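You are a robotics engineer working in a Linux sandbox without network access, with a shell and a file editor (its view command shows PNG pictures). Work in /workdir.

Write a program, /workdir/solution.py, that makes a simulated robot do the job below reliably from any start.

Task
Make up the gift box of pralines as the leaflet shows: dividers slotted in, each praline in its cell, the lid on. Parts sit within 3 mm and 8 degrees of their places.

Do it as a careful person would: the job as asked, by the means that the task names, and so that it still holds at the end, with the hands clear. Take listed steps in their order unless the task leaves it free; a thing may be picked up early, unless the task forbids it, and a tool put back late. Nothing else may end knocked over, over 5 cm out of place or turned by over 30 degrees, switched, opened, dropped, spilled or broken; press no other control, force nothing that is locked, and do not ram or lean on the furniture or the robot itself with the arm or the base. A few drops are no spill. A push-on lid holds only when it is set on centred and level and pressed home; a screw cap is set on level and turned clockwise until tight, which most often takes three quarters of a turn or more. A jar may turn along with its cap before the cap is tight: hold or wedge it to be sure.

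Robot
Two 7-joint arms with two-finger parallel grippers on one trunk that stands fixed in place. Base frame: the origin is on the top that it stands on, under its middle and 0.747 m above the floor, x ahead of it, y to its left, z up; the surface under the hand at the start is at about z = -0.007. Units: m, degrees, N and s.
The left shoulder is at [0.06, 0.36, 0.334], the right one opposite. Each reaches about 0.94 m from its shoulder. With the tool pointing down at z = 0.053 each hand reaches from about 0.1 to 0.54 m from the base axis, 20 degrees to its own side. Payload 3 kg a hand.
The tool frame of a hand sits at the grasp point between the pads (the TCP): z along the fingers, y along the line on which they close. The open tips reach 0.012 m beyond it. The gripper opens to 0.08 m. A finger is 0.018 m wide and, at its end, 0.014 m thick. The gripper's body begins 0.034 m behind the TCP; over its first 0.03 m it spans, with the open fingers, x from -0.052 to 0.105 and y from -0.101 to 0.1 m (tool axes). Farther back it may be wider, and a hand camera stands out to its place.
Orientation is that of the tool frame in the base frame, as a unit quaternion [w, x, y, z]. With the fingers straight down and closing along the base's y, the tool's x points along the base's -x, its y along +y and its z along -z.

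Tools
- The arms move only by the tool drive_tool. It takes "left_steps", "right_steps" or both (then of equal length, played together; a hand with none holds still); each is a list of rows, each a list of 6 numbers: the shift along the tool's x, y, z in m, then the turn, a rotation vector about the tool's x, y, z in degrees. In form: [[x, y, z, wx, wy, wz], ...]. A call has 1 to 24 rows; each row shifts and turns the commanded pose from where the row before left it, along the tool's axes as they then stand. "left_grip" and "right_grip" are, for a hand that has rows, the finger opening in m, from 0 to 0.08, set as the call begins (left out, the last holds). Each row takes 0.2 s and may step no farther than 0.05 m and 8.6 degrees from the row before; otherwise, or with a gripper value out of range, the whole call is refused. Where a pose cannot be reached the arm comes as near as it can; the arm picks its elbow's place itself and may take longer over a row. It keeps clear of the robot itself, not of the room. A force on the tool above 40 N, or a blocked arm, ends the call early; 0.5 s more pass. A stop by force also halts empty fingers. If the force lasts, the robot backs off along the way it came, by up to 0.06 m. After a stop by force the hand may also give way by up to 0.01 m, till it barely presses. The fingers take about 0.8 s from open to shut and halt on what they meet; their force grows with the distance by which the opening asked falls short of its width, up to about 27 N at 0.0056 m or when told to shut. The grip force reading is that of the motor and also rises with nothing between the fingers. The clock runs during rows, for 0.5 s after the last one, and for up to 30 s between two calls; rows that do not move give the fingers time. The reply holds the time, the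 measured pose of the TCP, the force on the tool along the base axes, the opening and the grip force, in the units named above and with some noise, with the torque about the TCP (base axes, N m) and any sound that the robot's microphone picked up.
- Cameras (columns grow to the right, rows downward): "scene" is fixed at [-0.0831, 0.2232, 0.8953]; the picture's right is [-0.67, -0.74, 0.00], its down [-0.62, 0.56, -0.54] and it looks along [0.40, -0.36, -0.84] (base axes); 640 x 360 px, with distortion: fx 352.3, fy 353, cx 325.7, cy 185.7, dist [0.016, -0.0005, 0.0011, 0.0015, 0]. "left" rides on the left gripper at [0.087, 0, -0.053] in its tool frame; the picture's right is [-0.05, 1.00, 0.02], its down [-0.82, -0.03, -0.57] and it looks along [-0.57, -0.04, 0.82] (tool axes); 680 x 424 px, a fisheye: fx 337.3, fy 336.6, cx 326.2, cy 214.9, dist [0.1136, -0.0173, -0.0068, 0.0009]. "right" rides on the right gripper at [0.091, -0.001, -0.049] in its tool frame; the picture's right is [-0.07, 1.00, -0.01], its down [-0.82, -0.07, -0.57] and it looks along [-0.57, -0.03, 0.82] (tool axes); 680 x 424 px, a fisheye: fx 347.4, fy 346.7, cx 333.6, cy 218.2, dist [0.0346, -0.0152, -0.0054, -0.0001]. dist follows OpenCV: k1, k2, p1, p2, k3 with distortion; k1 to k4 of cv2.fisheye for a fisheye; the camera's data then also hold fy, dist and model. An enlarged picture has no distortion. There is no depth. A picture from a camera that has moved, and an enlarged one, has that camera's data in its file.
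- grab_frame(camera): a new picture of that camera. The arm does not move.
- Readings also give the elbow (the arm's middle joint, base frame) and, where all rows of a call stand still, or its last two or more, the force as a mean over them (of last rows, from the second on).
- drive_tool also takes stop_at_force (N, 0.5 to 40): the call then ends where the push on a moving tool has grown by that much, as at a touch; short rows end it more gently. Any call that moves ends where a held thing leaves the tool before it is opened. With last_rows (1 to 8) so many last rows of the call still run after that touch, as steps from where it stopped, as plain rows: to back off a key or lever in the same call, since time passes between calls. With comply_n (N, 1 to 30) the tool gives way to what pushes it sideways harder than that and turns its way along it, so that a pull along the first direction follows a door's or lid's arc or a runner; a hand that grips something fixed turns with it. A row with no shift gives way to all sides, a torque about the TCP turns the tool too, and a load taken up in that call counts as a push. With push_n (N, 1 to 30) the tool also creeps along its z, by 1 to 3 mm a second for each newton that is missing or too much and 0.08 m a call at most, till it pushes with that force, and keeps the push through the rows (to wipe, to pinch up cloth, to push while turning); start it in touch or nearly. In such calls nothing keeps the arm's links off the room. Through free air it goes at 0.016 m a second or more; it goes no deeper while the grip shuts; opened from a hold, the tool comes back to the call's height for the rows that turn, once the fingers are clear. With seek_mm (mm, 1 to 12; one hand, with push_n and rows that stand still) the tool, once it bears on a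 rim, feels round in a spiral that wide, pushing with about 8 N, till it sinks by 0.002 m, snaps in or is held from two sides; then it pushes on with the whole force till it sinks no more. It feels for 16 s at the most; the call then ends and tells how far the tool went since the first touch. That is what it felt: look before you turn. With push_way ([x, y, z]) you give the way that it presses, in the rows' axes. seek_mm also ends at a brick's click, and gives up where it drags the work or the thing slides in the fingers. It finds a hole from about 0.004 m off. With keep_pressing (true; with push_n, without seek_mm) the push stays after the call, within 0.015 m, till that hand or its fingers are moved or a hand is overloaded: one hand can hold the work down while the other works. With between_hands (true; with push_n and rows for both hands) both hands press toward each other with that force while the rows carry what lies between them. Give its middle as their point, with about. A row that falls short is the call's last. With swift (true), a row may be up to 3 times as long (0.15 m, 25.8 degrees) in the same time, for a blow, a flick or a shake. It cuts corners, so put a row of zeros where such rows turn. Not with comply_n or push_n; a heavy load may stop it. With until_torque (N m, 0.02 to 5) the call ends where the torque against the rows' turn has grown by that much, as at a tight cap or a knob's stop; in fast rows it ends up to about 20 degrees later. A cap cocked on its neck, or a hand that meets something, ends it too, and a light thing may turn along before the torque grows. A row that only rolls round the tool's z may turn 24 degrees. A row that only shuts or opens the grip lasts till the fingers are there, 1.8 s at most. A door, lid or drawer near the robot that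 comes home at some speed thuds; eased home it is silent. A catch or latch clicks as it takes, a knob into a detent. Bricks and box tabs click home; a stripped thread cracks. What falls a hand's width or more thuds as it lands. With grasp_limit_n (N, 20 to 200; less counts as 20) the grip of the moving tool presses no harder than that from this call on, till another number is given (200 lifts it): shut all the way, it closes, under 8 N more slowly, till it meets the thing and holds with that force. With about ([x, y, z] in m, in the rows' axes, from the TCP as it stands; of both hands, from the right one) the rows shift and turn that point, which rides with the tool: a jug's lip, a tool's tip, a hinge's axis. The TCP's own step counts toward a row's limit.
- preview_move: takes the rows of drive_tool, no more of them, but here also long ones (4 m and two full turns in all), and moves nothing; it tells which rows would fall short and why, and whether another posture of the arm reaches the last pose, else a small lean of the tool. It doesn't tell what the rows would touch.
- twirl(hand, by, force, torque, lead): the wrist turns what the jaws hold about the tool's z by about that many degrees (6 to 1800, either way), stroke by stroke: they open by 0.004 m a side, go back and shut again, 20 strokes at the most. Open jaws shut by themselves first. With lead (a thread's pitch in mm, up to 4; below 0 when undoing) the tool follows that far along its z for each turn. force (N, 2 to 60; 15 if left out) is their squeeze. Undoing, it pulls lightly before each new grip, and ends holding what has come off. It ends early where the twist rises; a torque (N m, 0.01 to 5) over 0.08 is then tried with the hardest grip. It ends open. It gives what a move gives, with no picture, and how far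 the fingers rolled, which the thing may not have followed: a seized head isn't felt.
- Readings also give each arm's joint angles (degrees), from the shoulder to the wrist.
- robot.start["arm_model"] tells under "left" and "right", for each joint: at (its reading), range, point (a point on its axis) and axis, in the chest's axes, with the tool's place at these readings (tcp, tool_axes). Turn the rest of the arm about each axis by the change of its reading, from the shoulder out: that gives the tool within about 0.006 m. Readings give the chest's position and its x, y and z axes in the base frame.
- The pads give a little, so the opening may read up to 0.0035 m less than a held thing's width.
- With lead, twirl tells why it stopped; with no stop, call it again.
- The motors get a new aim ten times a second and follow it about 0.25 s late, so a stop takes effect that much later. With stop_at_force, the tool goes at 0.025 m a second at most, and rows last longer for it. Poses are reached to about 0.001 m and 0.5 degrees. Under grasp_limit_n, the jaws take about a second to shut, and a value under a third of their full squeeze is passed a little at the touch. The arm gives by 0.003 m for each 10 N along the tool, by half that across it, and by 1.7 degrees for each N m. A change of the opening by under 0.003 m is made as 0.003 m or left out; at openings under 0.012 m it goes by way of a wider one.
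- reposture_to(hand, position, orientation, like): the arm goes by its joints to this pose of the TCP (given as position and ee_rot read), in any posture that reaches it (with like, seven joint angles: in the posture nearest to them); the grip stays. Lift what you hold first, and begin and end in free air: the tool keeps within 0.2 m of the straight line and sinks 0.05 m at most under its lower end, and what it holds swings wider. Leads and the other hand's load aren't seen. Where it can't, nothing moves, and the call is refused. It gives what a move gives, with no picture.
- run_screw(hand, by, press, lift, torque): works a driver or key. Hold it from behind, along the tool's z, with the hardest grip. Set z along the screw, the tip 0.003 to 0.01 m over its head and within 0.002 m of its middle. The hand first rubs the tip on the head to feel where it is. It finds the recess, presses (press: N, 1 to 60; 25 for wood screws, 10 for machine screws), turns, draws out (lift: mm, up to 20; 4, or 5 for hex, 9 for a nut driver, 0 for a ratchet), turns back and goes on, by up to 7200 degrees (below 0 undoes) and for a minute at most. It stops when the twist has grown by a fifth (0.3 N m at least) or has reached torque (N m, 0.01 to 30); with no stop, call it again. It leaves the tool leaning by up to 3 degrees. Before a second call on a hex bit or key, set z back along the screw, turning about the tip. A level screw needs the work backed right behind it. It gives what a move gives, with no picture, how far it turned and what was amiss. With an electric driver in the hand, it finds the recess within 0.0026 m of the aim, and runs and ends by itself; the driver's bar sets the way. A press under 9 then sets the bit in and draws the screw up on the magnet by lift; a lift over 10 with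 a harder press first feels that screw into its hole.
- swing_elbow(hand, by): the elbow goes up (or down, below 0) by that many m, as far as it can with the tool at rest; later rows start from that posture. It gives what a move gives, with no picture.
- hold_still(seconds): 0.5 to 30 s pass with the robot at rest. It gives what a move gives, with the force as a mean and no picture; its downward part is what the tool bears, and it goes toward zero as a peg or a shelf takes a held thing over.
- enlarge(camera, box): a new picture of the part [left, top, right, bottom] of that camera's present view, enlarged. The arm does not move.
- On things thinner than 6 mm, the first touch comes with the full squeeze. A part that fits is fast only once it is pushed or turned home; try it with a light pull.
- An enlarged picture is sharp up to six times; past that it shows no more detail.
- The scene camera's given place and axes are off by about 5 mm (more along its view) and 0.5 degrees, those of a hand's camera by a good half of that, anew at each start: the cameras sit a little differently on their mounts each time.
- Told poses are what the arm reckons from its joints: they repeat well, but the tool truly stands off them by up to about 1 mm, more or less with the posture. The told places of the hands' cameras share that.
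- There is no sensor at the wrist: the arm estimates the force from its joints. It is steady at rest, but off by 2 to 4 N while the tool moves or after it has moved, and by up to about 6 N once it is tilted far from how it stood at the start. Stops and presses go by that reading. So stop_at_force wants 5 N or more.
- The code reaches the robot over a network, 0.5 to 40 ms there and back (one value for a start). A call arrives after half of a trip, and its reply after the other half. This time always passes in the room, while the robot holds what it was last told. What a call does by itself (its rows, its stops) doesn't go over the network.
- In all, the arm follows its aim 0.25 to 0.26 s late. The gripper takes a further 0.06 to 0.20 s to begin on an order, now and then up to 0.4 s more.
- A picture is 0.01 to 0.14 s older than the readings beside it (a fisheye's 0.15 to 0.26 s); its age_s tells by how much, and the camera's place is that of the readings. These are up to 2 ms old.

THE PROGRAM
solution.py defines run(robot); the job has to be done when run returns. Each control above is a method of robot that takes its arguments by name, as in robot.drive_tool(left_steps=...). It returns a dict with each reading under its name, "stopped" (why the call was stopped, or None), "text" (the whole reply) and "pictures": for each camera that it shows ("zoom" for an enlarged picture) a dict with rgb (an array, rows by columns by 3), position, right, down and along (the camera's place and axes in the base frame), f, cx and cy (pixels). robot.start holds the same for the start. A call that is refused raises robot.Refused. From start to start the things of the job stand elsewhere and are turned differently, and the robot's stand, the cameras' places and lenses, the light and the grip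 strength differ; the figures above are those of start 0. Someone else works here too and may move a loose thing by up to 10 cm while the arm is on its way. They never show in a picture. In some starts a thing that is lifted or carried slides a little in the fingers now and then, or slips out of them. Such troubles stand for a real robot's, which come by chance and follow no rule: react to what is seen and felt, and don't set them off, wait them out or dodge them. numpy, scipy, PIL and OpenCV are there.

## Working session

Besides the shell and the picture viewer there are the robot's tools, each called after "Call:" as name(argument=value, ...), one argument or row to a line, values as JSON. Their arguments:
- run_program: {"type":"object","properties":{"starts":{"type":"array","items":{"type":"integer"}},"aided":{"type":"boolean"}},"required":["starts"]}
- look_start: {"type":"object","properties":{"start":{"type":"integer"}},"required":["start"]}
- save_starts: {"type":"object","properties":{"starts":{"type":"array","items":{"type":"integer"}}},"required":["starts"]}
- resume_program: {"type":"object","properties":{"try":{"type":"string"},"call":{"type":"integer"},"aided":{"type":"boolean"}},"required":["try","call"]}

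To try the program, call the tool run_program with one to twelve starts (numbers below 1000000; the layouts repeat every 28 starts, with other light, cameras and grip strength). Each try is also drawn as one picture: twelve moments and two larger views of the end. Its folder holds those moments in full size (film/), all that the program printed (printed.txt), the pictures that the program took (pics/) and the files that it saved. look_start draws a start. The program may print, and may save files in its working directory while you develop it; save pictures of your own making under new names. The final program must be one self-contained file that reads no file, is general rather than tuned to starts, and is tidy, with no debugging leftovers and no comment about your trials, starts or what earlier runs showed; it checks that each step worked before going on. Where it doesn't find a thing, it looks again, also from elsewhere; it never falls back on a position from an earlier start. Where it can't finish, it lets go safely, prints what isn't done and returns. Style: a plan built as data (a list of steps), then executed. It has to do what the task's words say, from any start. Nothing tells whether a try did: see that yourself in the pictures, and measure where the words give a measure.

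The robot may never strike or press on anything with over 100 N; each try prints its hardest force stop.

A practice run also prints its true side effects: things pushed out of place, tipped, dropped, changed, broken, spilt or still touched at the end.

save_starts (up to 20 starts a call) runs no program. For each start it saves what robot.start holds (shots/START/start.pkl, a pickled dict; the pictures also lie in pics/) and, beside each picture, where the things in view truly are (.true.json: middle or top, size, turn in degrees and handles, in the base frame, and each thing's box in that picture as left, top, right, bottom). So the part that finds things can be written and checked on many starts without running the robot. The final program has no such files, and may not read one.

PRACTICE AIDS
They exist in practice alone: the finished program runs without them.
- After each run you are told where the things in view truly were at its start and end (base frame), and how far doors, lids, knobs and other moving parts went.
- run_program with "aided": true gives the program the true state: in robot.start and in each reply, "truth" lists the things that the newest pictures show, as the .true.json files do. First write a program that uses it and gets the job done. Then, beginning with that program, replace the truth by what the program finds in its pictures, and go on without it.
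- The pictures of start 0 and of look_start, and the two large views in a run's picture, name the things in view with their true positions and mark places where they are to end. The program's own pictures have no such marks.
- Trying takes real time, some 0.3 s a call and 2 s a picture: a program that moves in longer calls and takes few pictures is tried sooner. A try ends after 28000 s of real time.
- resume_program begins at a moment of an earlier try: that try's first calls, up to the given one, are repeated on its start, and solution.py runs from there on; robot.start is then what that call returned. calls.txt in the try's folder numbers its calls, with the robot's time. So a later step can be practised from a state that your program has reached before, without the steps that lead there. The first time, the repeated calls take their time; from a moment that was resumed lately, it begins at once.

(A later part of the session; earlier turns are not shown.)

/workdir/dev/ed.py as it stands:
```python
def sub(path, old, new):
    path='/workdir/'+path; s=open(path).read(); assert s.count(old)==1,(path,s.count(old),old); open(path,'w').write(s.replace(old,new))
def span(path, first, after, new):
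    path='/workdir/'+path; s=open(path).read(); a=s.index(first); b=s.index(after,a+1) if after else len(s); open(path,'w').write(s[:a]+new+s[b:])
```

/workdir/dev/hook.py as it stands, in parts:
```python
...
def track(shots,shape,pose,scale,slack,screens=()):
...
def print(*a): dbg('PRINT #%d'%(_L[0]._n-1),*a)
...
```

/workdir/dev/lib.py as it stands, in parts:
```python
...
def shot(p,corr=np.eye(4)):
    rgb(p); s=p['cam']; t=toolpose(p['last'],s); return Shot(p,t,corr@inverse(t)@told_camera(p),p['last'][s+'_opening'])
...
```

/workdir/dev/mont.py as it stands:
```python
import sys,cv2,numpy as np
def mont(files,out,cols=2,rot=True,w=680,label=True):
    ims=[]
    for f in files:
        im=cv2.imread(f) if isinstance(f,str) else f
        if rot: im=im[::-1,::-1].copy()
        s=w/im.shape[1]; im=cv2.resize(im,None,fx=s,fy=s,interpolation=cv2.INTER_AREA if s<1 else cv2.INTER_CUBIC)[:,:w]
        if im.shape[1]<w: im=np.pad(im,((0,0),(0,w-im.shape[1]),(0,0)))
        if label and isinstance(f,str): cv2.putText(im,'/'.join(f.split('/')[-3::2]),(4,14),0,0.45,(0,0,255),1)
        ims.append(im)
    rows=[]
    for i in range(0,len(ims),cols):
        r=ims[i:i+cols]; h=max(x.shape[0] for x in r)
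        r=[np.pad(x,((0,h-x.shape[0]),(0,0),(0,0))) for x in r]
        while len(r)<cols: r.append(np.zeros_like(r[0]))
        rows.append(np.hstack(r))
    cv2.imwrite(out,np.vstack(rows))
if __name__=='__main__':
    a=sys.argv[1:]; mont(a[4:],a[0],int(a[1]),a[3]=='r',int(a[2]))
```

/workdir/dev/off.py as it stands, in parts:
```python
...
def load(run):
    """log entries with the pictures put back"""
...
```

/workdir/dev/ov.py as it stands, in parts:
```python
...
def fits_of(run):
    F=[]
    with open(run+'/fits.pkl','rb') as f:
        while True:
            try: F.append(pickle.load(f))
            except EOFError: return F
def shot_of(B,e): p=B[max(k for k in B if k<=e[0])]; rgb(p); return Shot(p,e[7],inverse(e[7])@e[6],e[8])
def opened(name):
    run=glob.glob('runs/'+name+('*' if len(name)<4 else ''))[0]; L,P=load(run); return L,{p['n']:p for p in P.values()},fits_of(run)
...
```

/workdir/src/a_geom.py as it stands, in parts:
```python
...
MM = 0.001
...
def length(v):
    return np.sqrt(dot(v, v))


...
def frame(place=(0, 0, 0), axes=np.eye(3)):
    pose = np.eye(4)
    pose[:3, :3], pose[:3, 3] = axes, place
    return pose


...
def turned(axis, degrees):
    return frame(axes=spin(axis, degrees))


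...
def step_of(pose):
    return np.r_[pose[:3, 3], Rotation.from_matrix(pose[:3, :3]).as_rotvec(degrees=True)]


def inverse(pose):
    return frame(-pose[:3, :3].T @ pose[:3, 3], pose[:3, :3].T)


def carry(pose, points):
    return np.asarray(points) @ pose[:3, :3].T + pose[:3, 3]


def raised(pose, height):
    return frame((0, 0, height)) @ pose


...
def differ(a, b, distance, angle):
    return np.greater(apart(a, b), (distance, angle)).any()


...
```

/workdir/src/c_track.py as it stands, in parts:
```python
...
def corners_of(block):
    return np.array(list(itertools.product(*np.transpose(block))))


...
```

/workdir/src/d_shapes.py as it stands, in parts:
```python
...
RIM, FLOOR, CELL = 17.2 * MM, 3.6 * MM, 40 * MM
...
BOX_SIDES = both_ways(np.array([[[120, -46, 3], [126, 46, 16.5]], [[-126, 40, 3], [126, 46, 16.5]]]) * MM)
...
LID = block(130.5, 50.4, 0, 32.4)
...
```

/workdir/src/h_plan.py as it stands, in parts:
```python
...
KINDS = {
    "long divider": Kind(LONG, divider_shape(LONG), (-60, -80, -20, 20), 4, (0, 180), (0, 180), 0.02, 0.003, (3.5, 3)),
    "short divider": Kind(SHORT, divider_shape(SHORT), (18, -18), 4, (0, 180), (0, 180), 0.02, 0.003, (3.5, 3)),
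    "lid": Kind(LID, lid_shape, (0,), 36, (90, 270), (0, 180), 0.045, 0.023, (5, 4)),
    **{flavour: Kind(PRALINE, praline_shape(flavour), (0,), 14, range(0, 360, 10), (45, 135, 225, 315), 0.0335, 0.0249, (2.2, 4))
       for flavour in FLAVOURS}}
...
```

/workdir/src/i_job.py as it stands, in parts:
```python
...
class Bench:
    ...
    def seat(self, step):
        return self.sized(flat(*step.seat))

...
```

```bash
cd /workdir; cat dev/ov.py | head -30; python dev/ov.py 037_start33 2 680 0 0 680 424 247 249 257 75 | head -c 500; grep -h -B3 -E '^ +#[0-9]+ check' runs/03[37]*/dbg.txt | awk '/^#.* check (long|short)/{k=$3} /^#.* check (wh|da|pi|ch|or|mi|li)/{k=""} /^ +#[0-9]+ check/{if(k!="")print k,$0}' | sed 's/ \+/ /g; s/check//; s/score//; s/share//' | cut -c1-70 | head -60
```

```text
"""ov.py run cols width x0 y0 x1 y1 calls... : crops with the logged fits drawn -> v/a.png"""
from lib import *
def fits_of(run):
    F=[]
    with open(run+'/fits.pkl','rb') as f:
        while True:
            try: F.append(pickle.load(f))
            except EOFError: return F
def shot_of(B,e): p=B[max(k for k in B if k<=e[0])]; rgb(p); return Shot(p,e[7],inverse(e[7])@e[6],e[8])
def opened(name):
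    run=glob.glob('runs/'+name+('*' if len(name)<4 else ''))[0]; L,P=load(run); return L,{p['n']:p for p in P.values()},fits_of(run)
def sheet(ims,cols):
    while len(ims)%cols: ims.append(ims[0]*0)
    cv2.imwrite('v/a.png',np.vstack([np.hstack(ims[i:i+cols]) for i in range(0,len(ims),cols)]))
def cut(s,fits,w,x0,y0,x1,y1,text=''):
    k=w/(x1-x0); im=overlay(s,fits,k,False)[int(y0*k):int(y0*k)+int((y1-y0)*k),int(x0*k):int(x0*k)+w]
    return label(im[::-1,::-1].copy(),text)
if __name__=='__main__':
    L,B,F=opened(sys.argv[1]); cols,w,x0,y0,x1,y1=map(int,sys.argv[2:8])
    sheet([cut(shot_of(B,[e for e in F if e[0]==n][0]),[e[9] for e in F if e[0]==n],w,x0,y0,x1,y1,n) for n in [min((e[0] for e in F),key=lambda k:abs(k-int(a))) for a in sys.argv[8:]]],cols)
def around(s,fits,p,half,w,text=''):
    u,v=np.clip(s.pixels(np.asarray(p)).astype(int),half,[680-half,424-half]); return cv2.resize(cut(s,fits,w,u-half,v-half,u+half,v+half,text),(w,w))
long #82  [ 0.2 -0. -0.1 -0.2 0.3 0.4]  0.78  0.93
short #116  [ 1.3 -0.1 0. 0.1 -0.1 -0.2]  0.77  0.82
short #142  [-1.5 -0.9 0.5 0.3 -0. -0. ]  0.81  0.84
short #168  [ 1.2 -1. 0. -0.2 0. 0. ]  0.74  0.83
short #192  [ 1.4 -0.2 0.5 0.3 0.1 0.1]  0.73  0.84
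short #216  [ 1.3 -0.6 0.3 0.1 -0. -0. ]  0.75  0.84
long #69  [-0.3 -0.1 -0.2 -0.5 0.1 0.1]  0.83  0.93
short #105  [ 1.3 -0. 0. 0.1 -0. -0.1]  0.75  0.83
short #137  [ 1.3 -0.6 0.3 0. -0.2 -0.5]  0.81  0.84
short #164  [ 1.1 -0.1 0.1 0.1 -0.1 -0.2]  0.84  0.83
short #192  [ 1.3 -0.2 -0. -0.1 0. 0.1]  0.86  0.81
short #218  [1.4 0. 0. 0.1 0. 0. ]  0.82  0.82
long #101  [-0.4 -0.4 -0.4 -0.8 0. 0.2]  0.84  0.71
short #136  [ 1.2 0.6 -0.1 -0.1 0. 0.1]  0.80  0.83
short #171  [ 1.2 0.2 -0.3 -0.4 -0.1 -0.2]  0.76  0.83
short #196  [ 1.5 0.6 -0.1 -0. -0. -0.1]  0.77  0.84
short #234  [ 1.3 -0.9 -0. -0.1 0. 0. ]  0.83  0.81
short #270  [ 1.5 -1.1 -0.1 -0.2 0. 0. ]  0.82  0.82
long #85  [-1.1 -0.6 -0.4 -0.8 -0. -0.2]  0.75  0.92
short #112  [-1.4 0.3 0. 0. -0. -0. ]  0.84  0.83
short #152  [ 1. -0.8 0.2 -0.1 0.1 0.1]  0.82  0.84
short #186  [ 1.4 -0.6 0. -0.2 0.1 0.2]  0.79  0.83
short #218  [ 1.1 -0.1 -0.1 -0.1 0.1 0.3]  0.86  0.83
short #244  [-1.5 -0.4 0.2 0.1 -0.1 -0.1]  0.80  0.83
long #76  [ 0.2 0.5 -0.4 -0.5 -0.1 -0.2]  0.86  0.68
short #101  [-1.2 -0.5 0. 0.1 0. 0.1]  0.79  0.82
short #127  [ 1.2 -1.2 0.3 0.1 0.1 0.2]  0.71  0.83
short #154  [ 1.3 -0.4 0.2 0.2 0.1 0.1]  0.80  0.83
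short #178  [-1.3 -1.3 -0.1 -0.4 -0. 0. ]  0.70  0.83
long #73  [-0.2 -0.9 0.4 -0. 0. -0. ]  0.84  0.93
short #100  [-1.4 0. 0.3 0.2 -0. 0. ]  0.77  0.84
short #126  [-1.6 -0.6 0.4 0.2 -0. -0.1]  0.78  0.84
short #152  [-1.5 -0.9 -0.1 -0.2 0. 0.2]  0.72  0.83
short #182  [-1.6 -0.3 0.2 0.2 0.1 0.2]  0.75  0.82
short #206  [-1.3 0. 0.1 0.2 0. 0. ]  0.76  0.83
long #75  [-3.8 0.8 -0.2 -0.1 -0.3 -0.4]  0.74  0.70
long #117  [ 1. 0.8 -0.1 -0.1 -0. -0.1]  0.77  0.67
short #149  [-1.5 -0.1 0. -0.1 0.1 0.3]  0.66  0.84
short #173  [-1.6 -0.7 0.3 0.1 -0. -0. ]  0.81  0.83
short #198  [-1.2 0.3 0.1 0.2 0. 0.2]  0.74  0.83
short #232  [-1.5 -0.6 0.1 -0. 0.1 0.2]  0.79  0.82
short #257  [ 1.2 -2.3 0.5 0.1 0.4 1.2]  0.64  0.84
long #103  [ 0.6 0.1 -0.3 -0.5 0.1 0.2]  0.87  0.78
short #130  [-1.2 0.2 -0. -0.1 0.1 0.2]  0.83  0.82
short #155  [-1.4 -0.6 0.1 -0.1 -0.1 -0.3]  0.82  0.84
short #180  [ 1.3 -0.2 0.1 0. 0. 0. ]  0.84  0.82
short #205  [-1.1 -0.4 0.3 0.2 -0. -0. ]  0.79  0.84
short #230  [ 1.3 0.1 -0. -0. -0. -0.1]  0.82  0.83
long #74  [-1.5 -0.3 -0.3 -0.8 -0. 0.2]  0.83  0.71
short #103  [-1.1 0.3 -0.1 -0.1 -0. -0. ]  0.77  0.83
short #229  [ 1.5 -0.6 -0.1 -0. -0. -0. ]  0.85  0.84
short #258  [ 1.3 0.3 -0.1 -0.1 -0. -0. ]  0.78  0.83
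short #297  [ 1.4 -0.7 -0.1 -0.2 0. 0.1]  0.85  0.82
short #333  [ 1.4 -0.6 -0.2 -0.2 -0. -0. ]  0.81  0.81
long #68  [-0. 0.1 -0.4 -0.6 -0. 0. ]  0.68  0.92
short #228  [ 1.7 -1.4 -0.1 -0.4 0. -0. ]  0.70  0.85
short #258  [ 1.5 -0.6 0.3 0.2 0.1 0.1]  0.78  0.84
short #286  [ 1.5 -0.5 0.1 0. 0.1 0.1]  0.76  0.83
short #312  [-1.2 -0.2 0.1 0.1 0.1 0.2]  0.76  0.83
short #338  [ 1.5 -0.4 0.1 0.2 0. 0. ]  0.78  0.82
```

View /workdir/v/a.png

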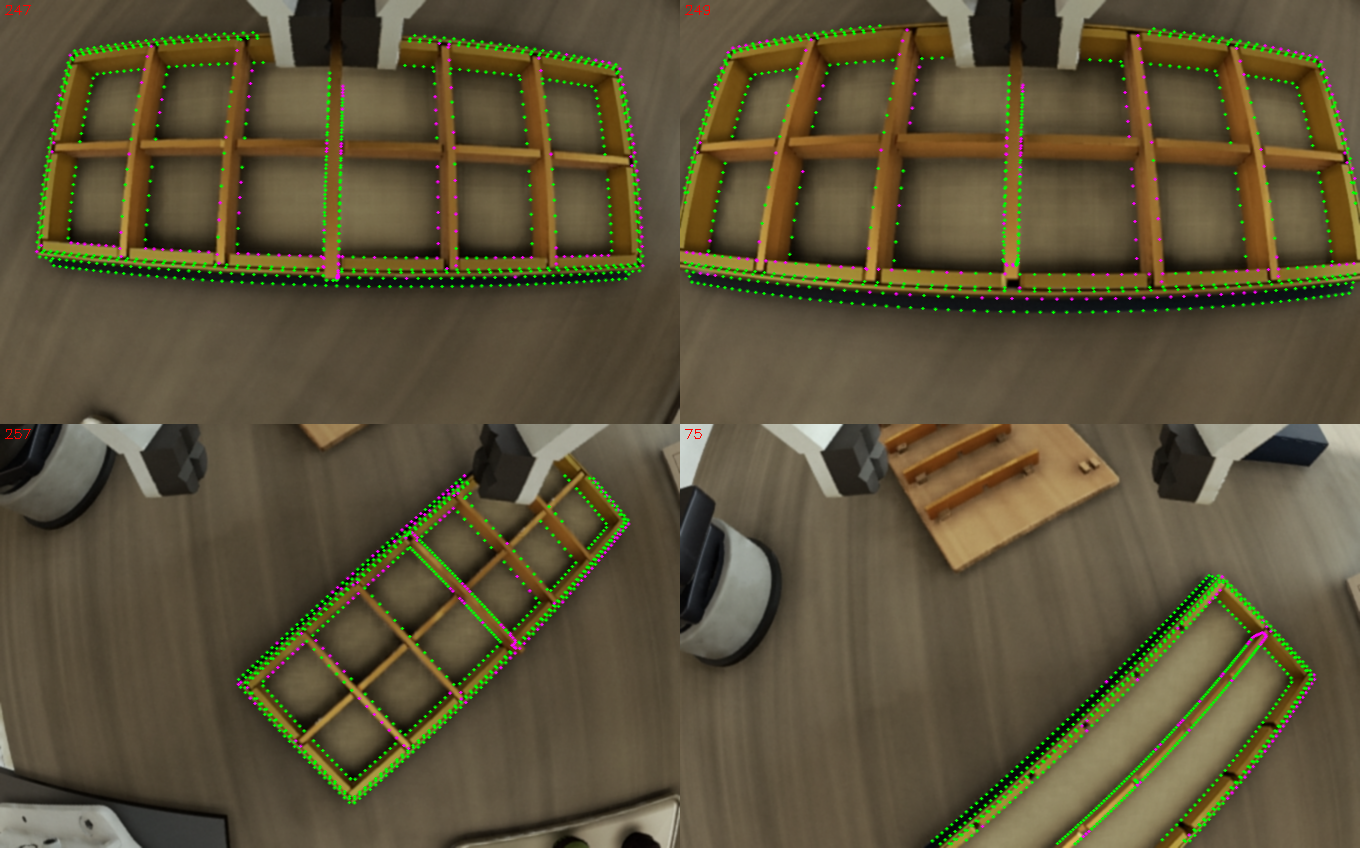

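```bash
cd /workdir; cat > dev/j9.py <<'E'
"""j9.py runs: true shifts of held parts in the tool frame"""
from lib import *
def tp(r,side):
    w,x,y,z=r[side+'_ee_rot']; return frame(r[side+'_position'],Rotation.from_quat([x,y,z,w]).as_matrix())
N=0
for run in sorted(sum((glob.glob('runs/'+a+'*') for a in sys.argv[1:]),[])):
    try: L,P=load(run)
    except Exception: continue
    for side in('left','right'):
        H=[]
        for n,name,kw,r in L+[(0,0,0,{side+'_opening':.08,side+'_finger_force':0})]:
            if not isinstance(r,dict) or side+'_opening' not in r: continue
            if not(.0015<r[side+'_opening']<.03 and r[side+'_finger_force']>1.5):
                if len(H)>3:
                    N+=1; v=np.array([h[2] for h in H]); d=v-np.median(v[:2],0)
                    k=[i for i in range(len(H)-2) if length(d[i:i+2].mean(0))>2.2]
                    if k: k=k[0]; print(run[5:],H[0][1],H[0][0],'->',H[-1][0],[(h[0],h[2].round().astype(int).tolist(),h[3]) for h in H[max(k-1,0):k+3]])
                H=[]; continue
            T=tp(r,side); tr=[t for t in r.get('truth') or [] if (('gold div' in t['name']) if r[side+'_opening']<.005 else ('lid' in t['name'] or t['name'].endswith('praline')))]
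            tr=[t for t in tr if abs(carry(inverse(T),t['centre'])[1])<.004 and length(carry(inverse(T),t['centre']))<(.1 if 'long' in t['name'] else .045) and (not H or t['name'][:5]==H[0][1])]
            if tr: t=min(tr,key=lambda t:length(T[:3,3]-t['centre'])); H.append((n,t['name'][:5],carry(inverse(T),t['centre'])*1e3,t['tilt']))
print(N,'holds')
E
python dev/j9.py 024 026 033 035 036 037 | cut -c1-200 | head -c 4000
```

```text
024_start3 long  75 -> 88 [(81, [-84, 1, 10], 1), (82, [-85, 1, 9], 0), (83, [-85, 2, 9], 0), (84, [-85, 2, 10], 0)]
024_start3 short 106 -> 121 [(110, [18, 1, 11], 6), (111, [17, 0, 11], 9), (112, [17, 1, 11], 9), (113, [17, 1, 11], 9)]
024_start5 long  60 -> 70 [(63, [-62, 1, 10], 0), (64, [-62, 0, 12], 2), (65, [-62, 2, 12], 2), (66, [-62, 1, 12], 2)]
026_start9 short 254 -> 453 [(262, [24, 1, 19], 12), (263, [24, 0, 19], 12), (264, [23, 0, 19], 12), (265, [24, 0, 20], 12)]
033_start32 long  59 -> 72 [(63, [-83, 0, 10], 5), (64, [-83, 0, 14], 4), (65, [-83, -2, 14], 7), (66, [-83, -2, 14], 4)]
037_start32 long  55 -> 66 [(59, [-83, 1, 10], 2), (60, [-84, 0, 10], 1), (61, [-83, -1, 15], 4), (62, [-83, 0, 16], 4)]
218 holds
```

```bash
cd /workdir; cat src/b_shot.py | head -48; sed -n '/^def track/,/^def search/p' src/c_track.py; sed -n '/^def divider_shape/,/^def rack/p' src/d_shapes.py
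```

```text
# ---------------------------------------------------------------- pictures

TONES = np.array([[0.33, 1.0, 0.5], [0.5, -1.0, 0.5], [0.17, 0.0, -1.0]], np.float32)
BRIGHT, RED, YELLOW = np.eye(3)
ANY = np.zeros(3)


def pierced(eye, points, blocks):
    """Which of the sight lines from the eye to the points pass through a block [low, high]."""
    hit = np.zeros(points.shape[:-1], bool)
    sight = points - eye
    limit = 1 - 0.6 * MM / length(sight)
    pace = 1 / np.where(sight == 0, 1e-12, sight)
    for low, high in blocks:
        a, b = (low - eye) * pace, (high - eye) * pace
        enter, leave = np.minimum(a, b).max(-1), np.maximum(a, b).min(-1)
        hit |= (enter < leave) & (leave > 0) & (enter < limit)
    return hit


def gripper_blocks(opening):
    finger = np.array([[[-11, -1, -8], [11, 16, 14]], [[-11, 5, -20], [11, 30, -4]],
                       [[-13, 15, -36], [13, 48, -14]]]) * MM + [0, opening / 2, 0]
    return np.vstack([finger, finger * [1, -1, 1], np.array([[[-52, -101, -64], [34, 101, -32]]]) * MM])


def told_camera(picture):
    axes = np.column_stack([picture[k] for k in ("right", "down", "along")])
    return frame(picture["position"], Rotation.from_matrix(axes).as_matrix())


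class Shot:
    """A picture as log brightness, redness and yellowness, with its camera and what blocks its view."""

    def __init__(self, picture, tool, mount, opening):
        self.camera = tool @ mount
        self.eye, self.tool, self.opening = self.camera[:3, 3], tool, opening
        self.focal = np.array([picture["f"], picture.get("fy", picture["f"])])
        self.middle = np.array([picture["cx"], picture["cy"]])
        self.fisheye = picture.get("dist")
        self.smooth = cv2.GaussianBlur(np.asarray(picture["rgb"], np.float32), (0, 0), 0.6)
        self.tones = np.log(self.smooth + 25) @ TONES
        self.screens = [(tool, gripper_blocks(opening))]

    def pixels(self, points):
        local = carry(inverse(self.camera), points)
        if self.fisheye is None:
            return local[..., :2] / np.maximum(local[..., 2:], 1e-3) * self.focal + self.middle
def track(shots, shape, pose, scale, slack, screens=()):
    """Fit a shape near a pose; slack is the doubt in its shift (mm), its turn (degrees) and its scale."""
    slack, move = np.multiply(slack, [MM, MM, MM, 1, 1, 1, 1]), np.zeros(7)

    def placed(points, more=0):
        step = (move + more) * slack
        return carry(pose @ nudge(step), points * scale * (1 + step[6]))

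    for stage in range(3):
        drawn = [shape(carry(inverse(pose @ nudge(move * slack)), shot.eye) / scale) for shot in shots]
        seen = [pieces[shot.sees(placed(pieces[:, :3]), screens)] for shot, pieces in zip(shots, drawn)]
        traces = [Trace(shot, pieces, placed) for shot, pieces in zip(shots, seen) if len(pieces) > 7]
        if not traces:
            return Fit(pose, scale, 0.0, 0.0)
        if stage == 0:
            move = likeliest_move(traces)
            continue
        rates, strength, offsets = map(np.concatenate, zip(*(trace.profiles() for trace in traces)))
        change = np.zeros(7)
        for width in (3.0, 2.5, 2.0, 1.5, 1.2, 1.2)[stage - 1:]:
            support = strength * np.exp(-0.5 * ((offsets - (rates @ change)[:, None]) / width) ** 2)
            weights, found = support.max(1), offsets[np.arange(len(rates)), support.argmax(1)]
            stiffness = rates.T @ (0.3 * weights[:, None] * rates) + np.eye(7)
            change = np.linalg.solve(stiffness, rates.T @ (0.3 * weights * found) - move)
        move = move + change
    return Fit(pose @ nudge(move * slack), scale * (1 + move[6] * slack[6]), weights.mean(), len(rates) / sum(map(len, drawn)))


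def search(shot, stencil, z, around, span, yaws):
def divider_shape(body):
    """Its outline, and the upper edges of its ends and notches, which look darker than its top."""
    x, y, z = body[1]
    bevel, faces = (1.5 * MM, [x, 78 * MM, 38 * MM, -2 * MM]) if body is LONG else (0, [x])
    corners = np.vstack([rectangle(x, y, 0), rectangle(x, y, z - bevel), rectangle(x - bevel, y, z)])

    def shape(eye):
        return np.vstack([outline(eye, corners, YELLOW, 2 * MM), *(
            edges([[side * face, side * k * y, z - bevel] for k in (0.8, -0.8)], -BRIGHT, pitch=0.4 * MM)
            for face in faces for side in (1, -1) if 4 * MM < side * eye[0] - face < 2 * eye[2])])
    return shape


def notch_spots(body):
    """Spots in a divider's middle plane that lie in its notches."""
    along, height = (np.arange(-80, 81, 40), 10.5) if body is LONG else ([0], 2.8)
    return np.array([(x + dx, 0, height + dz) for x in along for dx in (-0.7, 0, 0.7) for dz in (-1, 0, 1)]) * MM


def rack_shape(filled):
```

```bash
cd /workdir; cat > dev/j10.py <<'E'
"""j10.py runs: divider's near end: true minus fit, lengthwise in the tool's frame, per view"""
from ov import *
def tp(r,side):
    w,x,y,z=r[side+'_ee_rot']; return frame(r[side+'_position'],Rotation.from_quat([x,y,z,w]).as_matrix())
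R=[]
for run in sorted(sum((glob.glob('runs/'+a+'*') for a in sys.argv[1:]),[])):
    L,P=load(run); F=[e for e in fits_of(run) if e[1]=='see_held' and e[8]<.005 and e[4][0]==1]
    G=[]
    for e in F:
        side=L[e[0]][2]['camera']
        if G and all(not isinstance(r,dict) or r.get(side+'_opening',0)<.005 for _,_,_,r in L[G[-1][-1][0]:e[0]]): G[-1].append(e)
        else: G.append([e])
    for g in G:
        if len(g)<3: continue
        side=L[g[0][0]][2]['camera']; prior=inverse(g[0][7])@g[0][2]; T=[]
        for n,_,_,r in L[g[0][0]-1:g[2][0]]:
            if isinstance(r,dict) and side+'_position' in r:
                A=tp(r,side)@prior
                T+=[carry(inverse(A),t['centre']) for t in r.get('truth') or [] if 'gold' in t['name'] and length(carry(inverse(A),t['centre'])[1:]+[0,.01])<.008 and length(A[:3,3]-t['centre'])<.1]
        x=np.mean(T,0)[0]/MM; s=g[0][3]; nom=min((h*s+6*prior[2,0] for h in(-80,-60,-20,-18,18,20,60,80) if abs(h)!=20 or abs(x)>50),key=lambda v:abs(v-x))
        v=[step_of(inverse(prior)@inverse(e[7])@e[5][0])[0]/MM for e in g[:3]]
        R.append([abs(x)>50,x-nom,*v])
R=np.array(R)
for k in(0,1):
    r=R[R[:,0]==k]; print('long' if k else 'short',len(r)); print(r[:,1:].T.round(1)); print(r[:,1:].mean(0).round(2),r[:,1:].std(0).round(2),(r[:,1:2]-r[:,2:]).std(0).round(2))
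E
python dev/j10.py 033 037 | tr -s ' ' | head -c 3000
```

```text
numpy/_core/fromnumeric.py:3860: RuntimeWarning: Mean of empty slice.
  return _methods._mean(a, axis=axis, dtype=dtype,
numpy/_core/_methods.py:144: RuntimeWarning: invalid value encountered in scalar divide
  ret = ret.dtype.type(ret / rcount)
Traceback (most recent call last):
  File "/workdir/dev/j10.py", line 20, in <module>
    x=np.mean(T,0)[0]/MM; s=g[0][3]; nom=min((h*s+6*prior[2,0] for h in(-80,-60,-20,-18,18,20,60,80) if abs(h)!=20 or abs(x)>50),key=lambda v:abs(v-x))
      ~~~~~~~~~~~~^^^
IndexError: invalid index to scalar variable.
```

```bash
cd /workdir; sed -i 's/        x=np.mean(T,0)/        if not T: continue\n        x=np.mean(T,0)/' dev/j10.py; python dev/j10.py 033 037 2>&1| tr -s ' ' | head -c 3000
```

```text
short 31
[[-0.6 0.3 -0.2 -0.5 -0.7 -1.8 -0.6 -0.4 -0.5 0.3 0.5 0. -0.6 -1. -0.9 -1.4 -1.2 -0.7 -1.2 0.1 1.3 0.5 0.5 0.2 -1.4 -0.1 -0.1 0. 0.6 0.1 1. ]
 [ 0.1 -0.2 -0.2 0.4 -0. -1.1 -0.4 -0.1 -0.5 -0.1 -0.1 -0.3 -0.5 -1.1 -0.4 -0.3 -0.7 -0.5 -0.9 -0.5 0.5 -0. -0.5 -0.5 0.1 0. 0. -0.4 -0.1 0. 0.3]
 [-0.9 -0.5 -0.3 0.1 -1.1 -0.6 -0.9 -0.2 -0.5 -0.4 -0.3 -0.6 -0.6 -0.5 -0.9 -0.7 1.7 -0.6 1.6 -0.9 1.3 -0.2 -0.8 -0.8 -0.6 -0. -0. -0.4 -0.1 -0.7 0.3]
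 [-1. -0.7 -0.1 -0.3 -1.1 -1.4 -3. -0.7 0.8 -0.5 -0.3 -0.6 -0.1 -4.2 -1. -0.9 -0.7 -1.7 -0.9 -1. 1.2 -0.2 -0.9 -1. -0.5 0. -0.5 -0.4 -0.2 0.1 0.2]]
[-0.27 -0.26 -0.29 -0.7 ] [0.73 0.38 0.67 0.97] [0.6 0.94 0.89]
long 7
[[-0.3 0.2 1.8 0. -0.7 -0.7 -0.1]
 [-0. -0. 1.8 0.1 -0.4 -0.9 -0. ]
 [-0.6 -1.6 1.8 -0. -0.5 -1.6 -0.6]
 [-0.9 -1.7 1.8 -0. -0.6 -1.9 -0.9]]
[ 0.01 0.07 -0.43 -0.6 ] [0.78 0.77 1.05 1.14] [0.2 0.64 0.68]
```

```bash
cd /workdir; cat > dev/j11.py <<'E'
"""j11.py runs: divider checks with competing hypotheses"""
from ov import *
for run in sorted(sum((glob.glob('runs/'+a+'*') for a in sys.argv[1:]),[])):
    L,B,F=opened(run[5:]); done=[]; out=[]
    for i,e in enumerate(F):
        if e[1]!='check' or e[4][2]!=1 or F[i-1][1]!='see_box' or F[i-1][0]!=e[0] or e[8]<.07: continue
        s=e[3]; box=F[i-1][5][0]; seat=e[2]; long=abs((inverse(box)@seat)[0,0])>.7; K=KINDS['long divider' if long else 'short divider']
        done=[d for d in done if differ(d[0],inverse(box)@seat,.01,10)]
        screens=[(box,BOX_SIDES*s)]+[(box@d,np.array([b])*s) for d,b in done]; shot=shot_of(B,e)
        rise=(RIM-FLOOR)/2; a=np.degrees(rise/K.body[1,0])
        fs=[track([shot],K.shape,seat@h,s,[.7,1,1,.5,.5,.5,0],screens) for h in (np.eye(4),raised(turned(1,a),rise*s),raised(turned(1,-a),rise*s),frame((0,0,2*rise*s)))]
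        out.append('%d:%.2f/%.2f'%(e[0],fs[0].score,max(f.score for f in fs[1:]))); done.append((inverse(box)@seat,K.body))
    print(run[5:],*out)
E
python dev/j11.py 033 037 2>&1| tr -s ' ' | head -c 3000
```

```text
033_start32 82:0.78/0.75 116:0.74/0.72 142:0.78/0.75 168:0.73/0.68 192:0.73/0.73 216:0.74/0.72
033_start36 69:0.83/0.78 105:0.76/0.68 137:0.81/0.73 164:0.83/0.76 192:0.83/0.74 218:0.80/0.75
033_start41 101:0.84/0.81 136:0.78/0.70 171:0.74/0.69 196:0.78/0.70 234:0.81/0.73 270:0.79/0.69
033_start46 85:0.75/0.71 112:0.82/0.75 152:0.81/0.73 186:0.77/0.67 218:0.83/0.75 244:0.77/0.74
037_start31 76:0.86/0.83 101:0.77/0.73 127:0.69/0.73 154:0.77/0.77 178:0.67/0.60
037_start32 73:0.84/0.81 100:0.75/0.72 126:0.75/0.77 152:0.71/0.70 182:0.72/0.72 206:0.74/0.70
037_start33 75:0.75/0.73 117:0.78/0.76 149:0.64/0.59 173:0.78/0.73 198:0.72/0.71 232:0.75/0.71 257:0.62/0.65
037_start38 103:0.86/0.84 130:0.81/0.73 155:0.80/0.73 180:0.81/0.76 205:0.78/0.74 230:0.81/0.74
037_start41 74:0.83/0.81 103:0.75/0.68 229:0.85/0.73 258:0.74/0.69 297:0.81/0.70 333:0.79/0.69
037_start46 68:0.68/0.66 228:0.69/0.62 258:0.76/0.71 286:0.74/0.68 312:0.74/0.69 338:0.75/0.71
```

```bash
cd /workdir; cd dev; python - <<'E'
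from ed import *
span('dev/j11.py','        rise=','; done.append','''        f=track([shot],K.shape,seat,s,[.7,2,0,.5,0,np.degrees(.002/K.body[1,0]),0],screens)
        ends=carry(inverse(seat)@f.pose,K.body*[1,0,0])[:,1]*1e3; eye=carry(inverse(seat),shot.eye)
        out.append('%.1f/%.1f/%.2f/%.2f'%(*ends,eye[1]/eye[2],f.score))''')
E
cd ..; python dev/j11.py 033 037 2>&1| tr -s ' ' | head -c 3000
```

```text
033_start32 -1.1/1.1/0.43/0.77 0.1/-0.2/0.38/0.74 -1.1/-0.9/0.37/0.78 -1.3/-1.0/0.33/0.73 -0.6/-0.2/0.37/0.72 -0.6/-0.7/0.37/0.72
033_start36 -0.2/0.2/0.30/0.83 0.1/-0.2/0.30/0.75 0.1/-1.4/0.35/0.82 0.2/-0.5/0.36/0.84 -0.3/-0.0/0.39/0.84 -0.0/0.1/0.39/0.80
033_start41 -0.9/0.2/0.29/0.84 0.4/0.7/0.28/0.77 0.5/-0.0/0.26/0.73 0.9/0.3/0.29/0.75 -0.9/-0.8/0.33/0.81 -1.1/-1.0/0.34/0.79
033_start46 -0.2/-0.9/0.26/0.74 0.3/0.2/0.37/0.81 -1.0/-0.8/0.37/0.83 -0.8/-0.4/0.32/0.77 -0.4/0.3/0.46/0.85 -0.1/-1.0/0.37/0.79
037_start31 1.1/0.3/0.37/0.86 -0.6/-0.4/0.42/0.76 -1.6/-1.4/0.37/0.71 -0.7/-0.4/0.43/0.79 -1.3/-1.2/0.32/0.68
037_start32 -1.0/-1.1/0.47/0.84 -0.1/-0.1/0.38/0.76 -0.9/-0.7/0.37/0.76 -1.0/-0.6/0.32/0.72 -0.6/-0.1/0.37/0.73 -0.1/-0.1/0.37/0.74
037_start33 1.9/-0.3/0.29/0.75 1.2/0.5/0.29/0.77 -0.8/0.4/0.27/0.64 -0.7/-0.9/0.40/0.78 -0.0/0.5/0.30/0.74 -0.9/-0.5/0.45/0.77 -4.6/-0.7/0.30/0.69
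037_start38 -0.4/0.9/0.39/0.86 0.0/0.4/0.40/0.81 -0.3/-1.1/0.33/0.79 -0.2/-0.1/0.35/0.81 -0.6/-0.6/0.33/0.78 0.2/-0.1/0.35/0.80
037_start41 -0.5/0.2/0.29/0.82 0.4/0.3/0.29/0.76 -0.5/-0.6/0.34/0.83 0.5/0.1/0.29/0.75 -0.9/-0.5/0.34/0.81 -0.5/-0.6/0.34/0.79
037_start46 0.1/0.2/0.26/0.68 -1.3/-1.4/0.27/0.70 -1.1/-0.5/0.37/0.76 -0.7/-0.3/0.28/0.73 -0.5/0.1/0.32/0.75 -0.6/-0.4/0.33/0.75
```

```bash
cd /workdir; cat > dev/j12.py <<'E'
from ov import *
for run in sorted(sum((glob.glob('runs/'+a+'*') for a in sys.argv[1:]),[])):
    L,B,F=opened(run[5:]); K=KINDS['lid']
    for i,e in enumerate(F):
        if e[1]!='check' or (F[i-1][1]=='see_box' and F[i-1][0]==e[0]): continue
        s=e[3]; seat=e[2]; shot=shot_of(B,e)
        for nm,h in(('ok',np.eye(4)),('roll',inverse(raised(turned(0,8),.0068))),('pitch',inverse(raised(turned(1,3),.0068))),('up',frame((0,0,-.0137)))):
            f=track([shot],K.shape,seat@h,s,[2,2,3,2,1,.7,0])
            pts=corners_of(LID)[::2]*s
            off=(carry(inverse(seat@h)@f.pose,pts)-pts)*1e3
            print(nm,'%.1f %.1f %.2f'%(length(off[:,:2]).max(),off[:,2].max(),f.score),end=' | ')
        print(run[5:])
E
python dev/j12.py 033 037 2>&1| tr -s ' ' | head -c 3000; grep -A4 'def corners_of' src/a_geom.py
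```

```text
ok 1.1 2.7 0.81 | roll 0.9 14.3 0.81 | pitch 1.1 16.1 0.81 | up 1.0 16.2 0.81 | 033_start36
ok 1.5 3.5 0.86 | roll 1.5 15.3 0.84 | pitch 1.8 15.1 0.86 | up 1.2 15.7 0.84 | 033_start41
ok 1.9 1.7 0.88 | roll 1.7 13.4 0.86 | pitch 1.7 14.5 0.87 | up 1.7 15.1 0.87 | 037_start32
ok 2.4 3.8 0.85 | roll 2.0 14.0 0.84 | pitch 2.0 16.4 0.84 | up 2.1 17.0 0.84 | 037_start38
ok 1.4 4.8 0.83 | roll 1.3 16.7 0.81 | pitch 1.6 15.4 0.83 | up 1.2 16.4 0.81 | 037_start41
ok 0.9 1.8 0.81 | roll 0.8 13.0 0.81 | pitch 1.0 14.5 0.81 | up 0.8 15.3 0.81 | 037_start46
```

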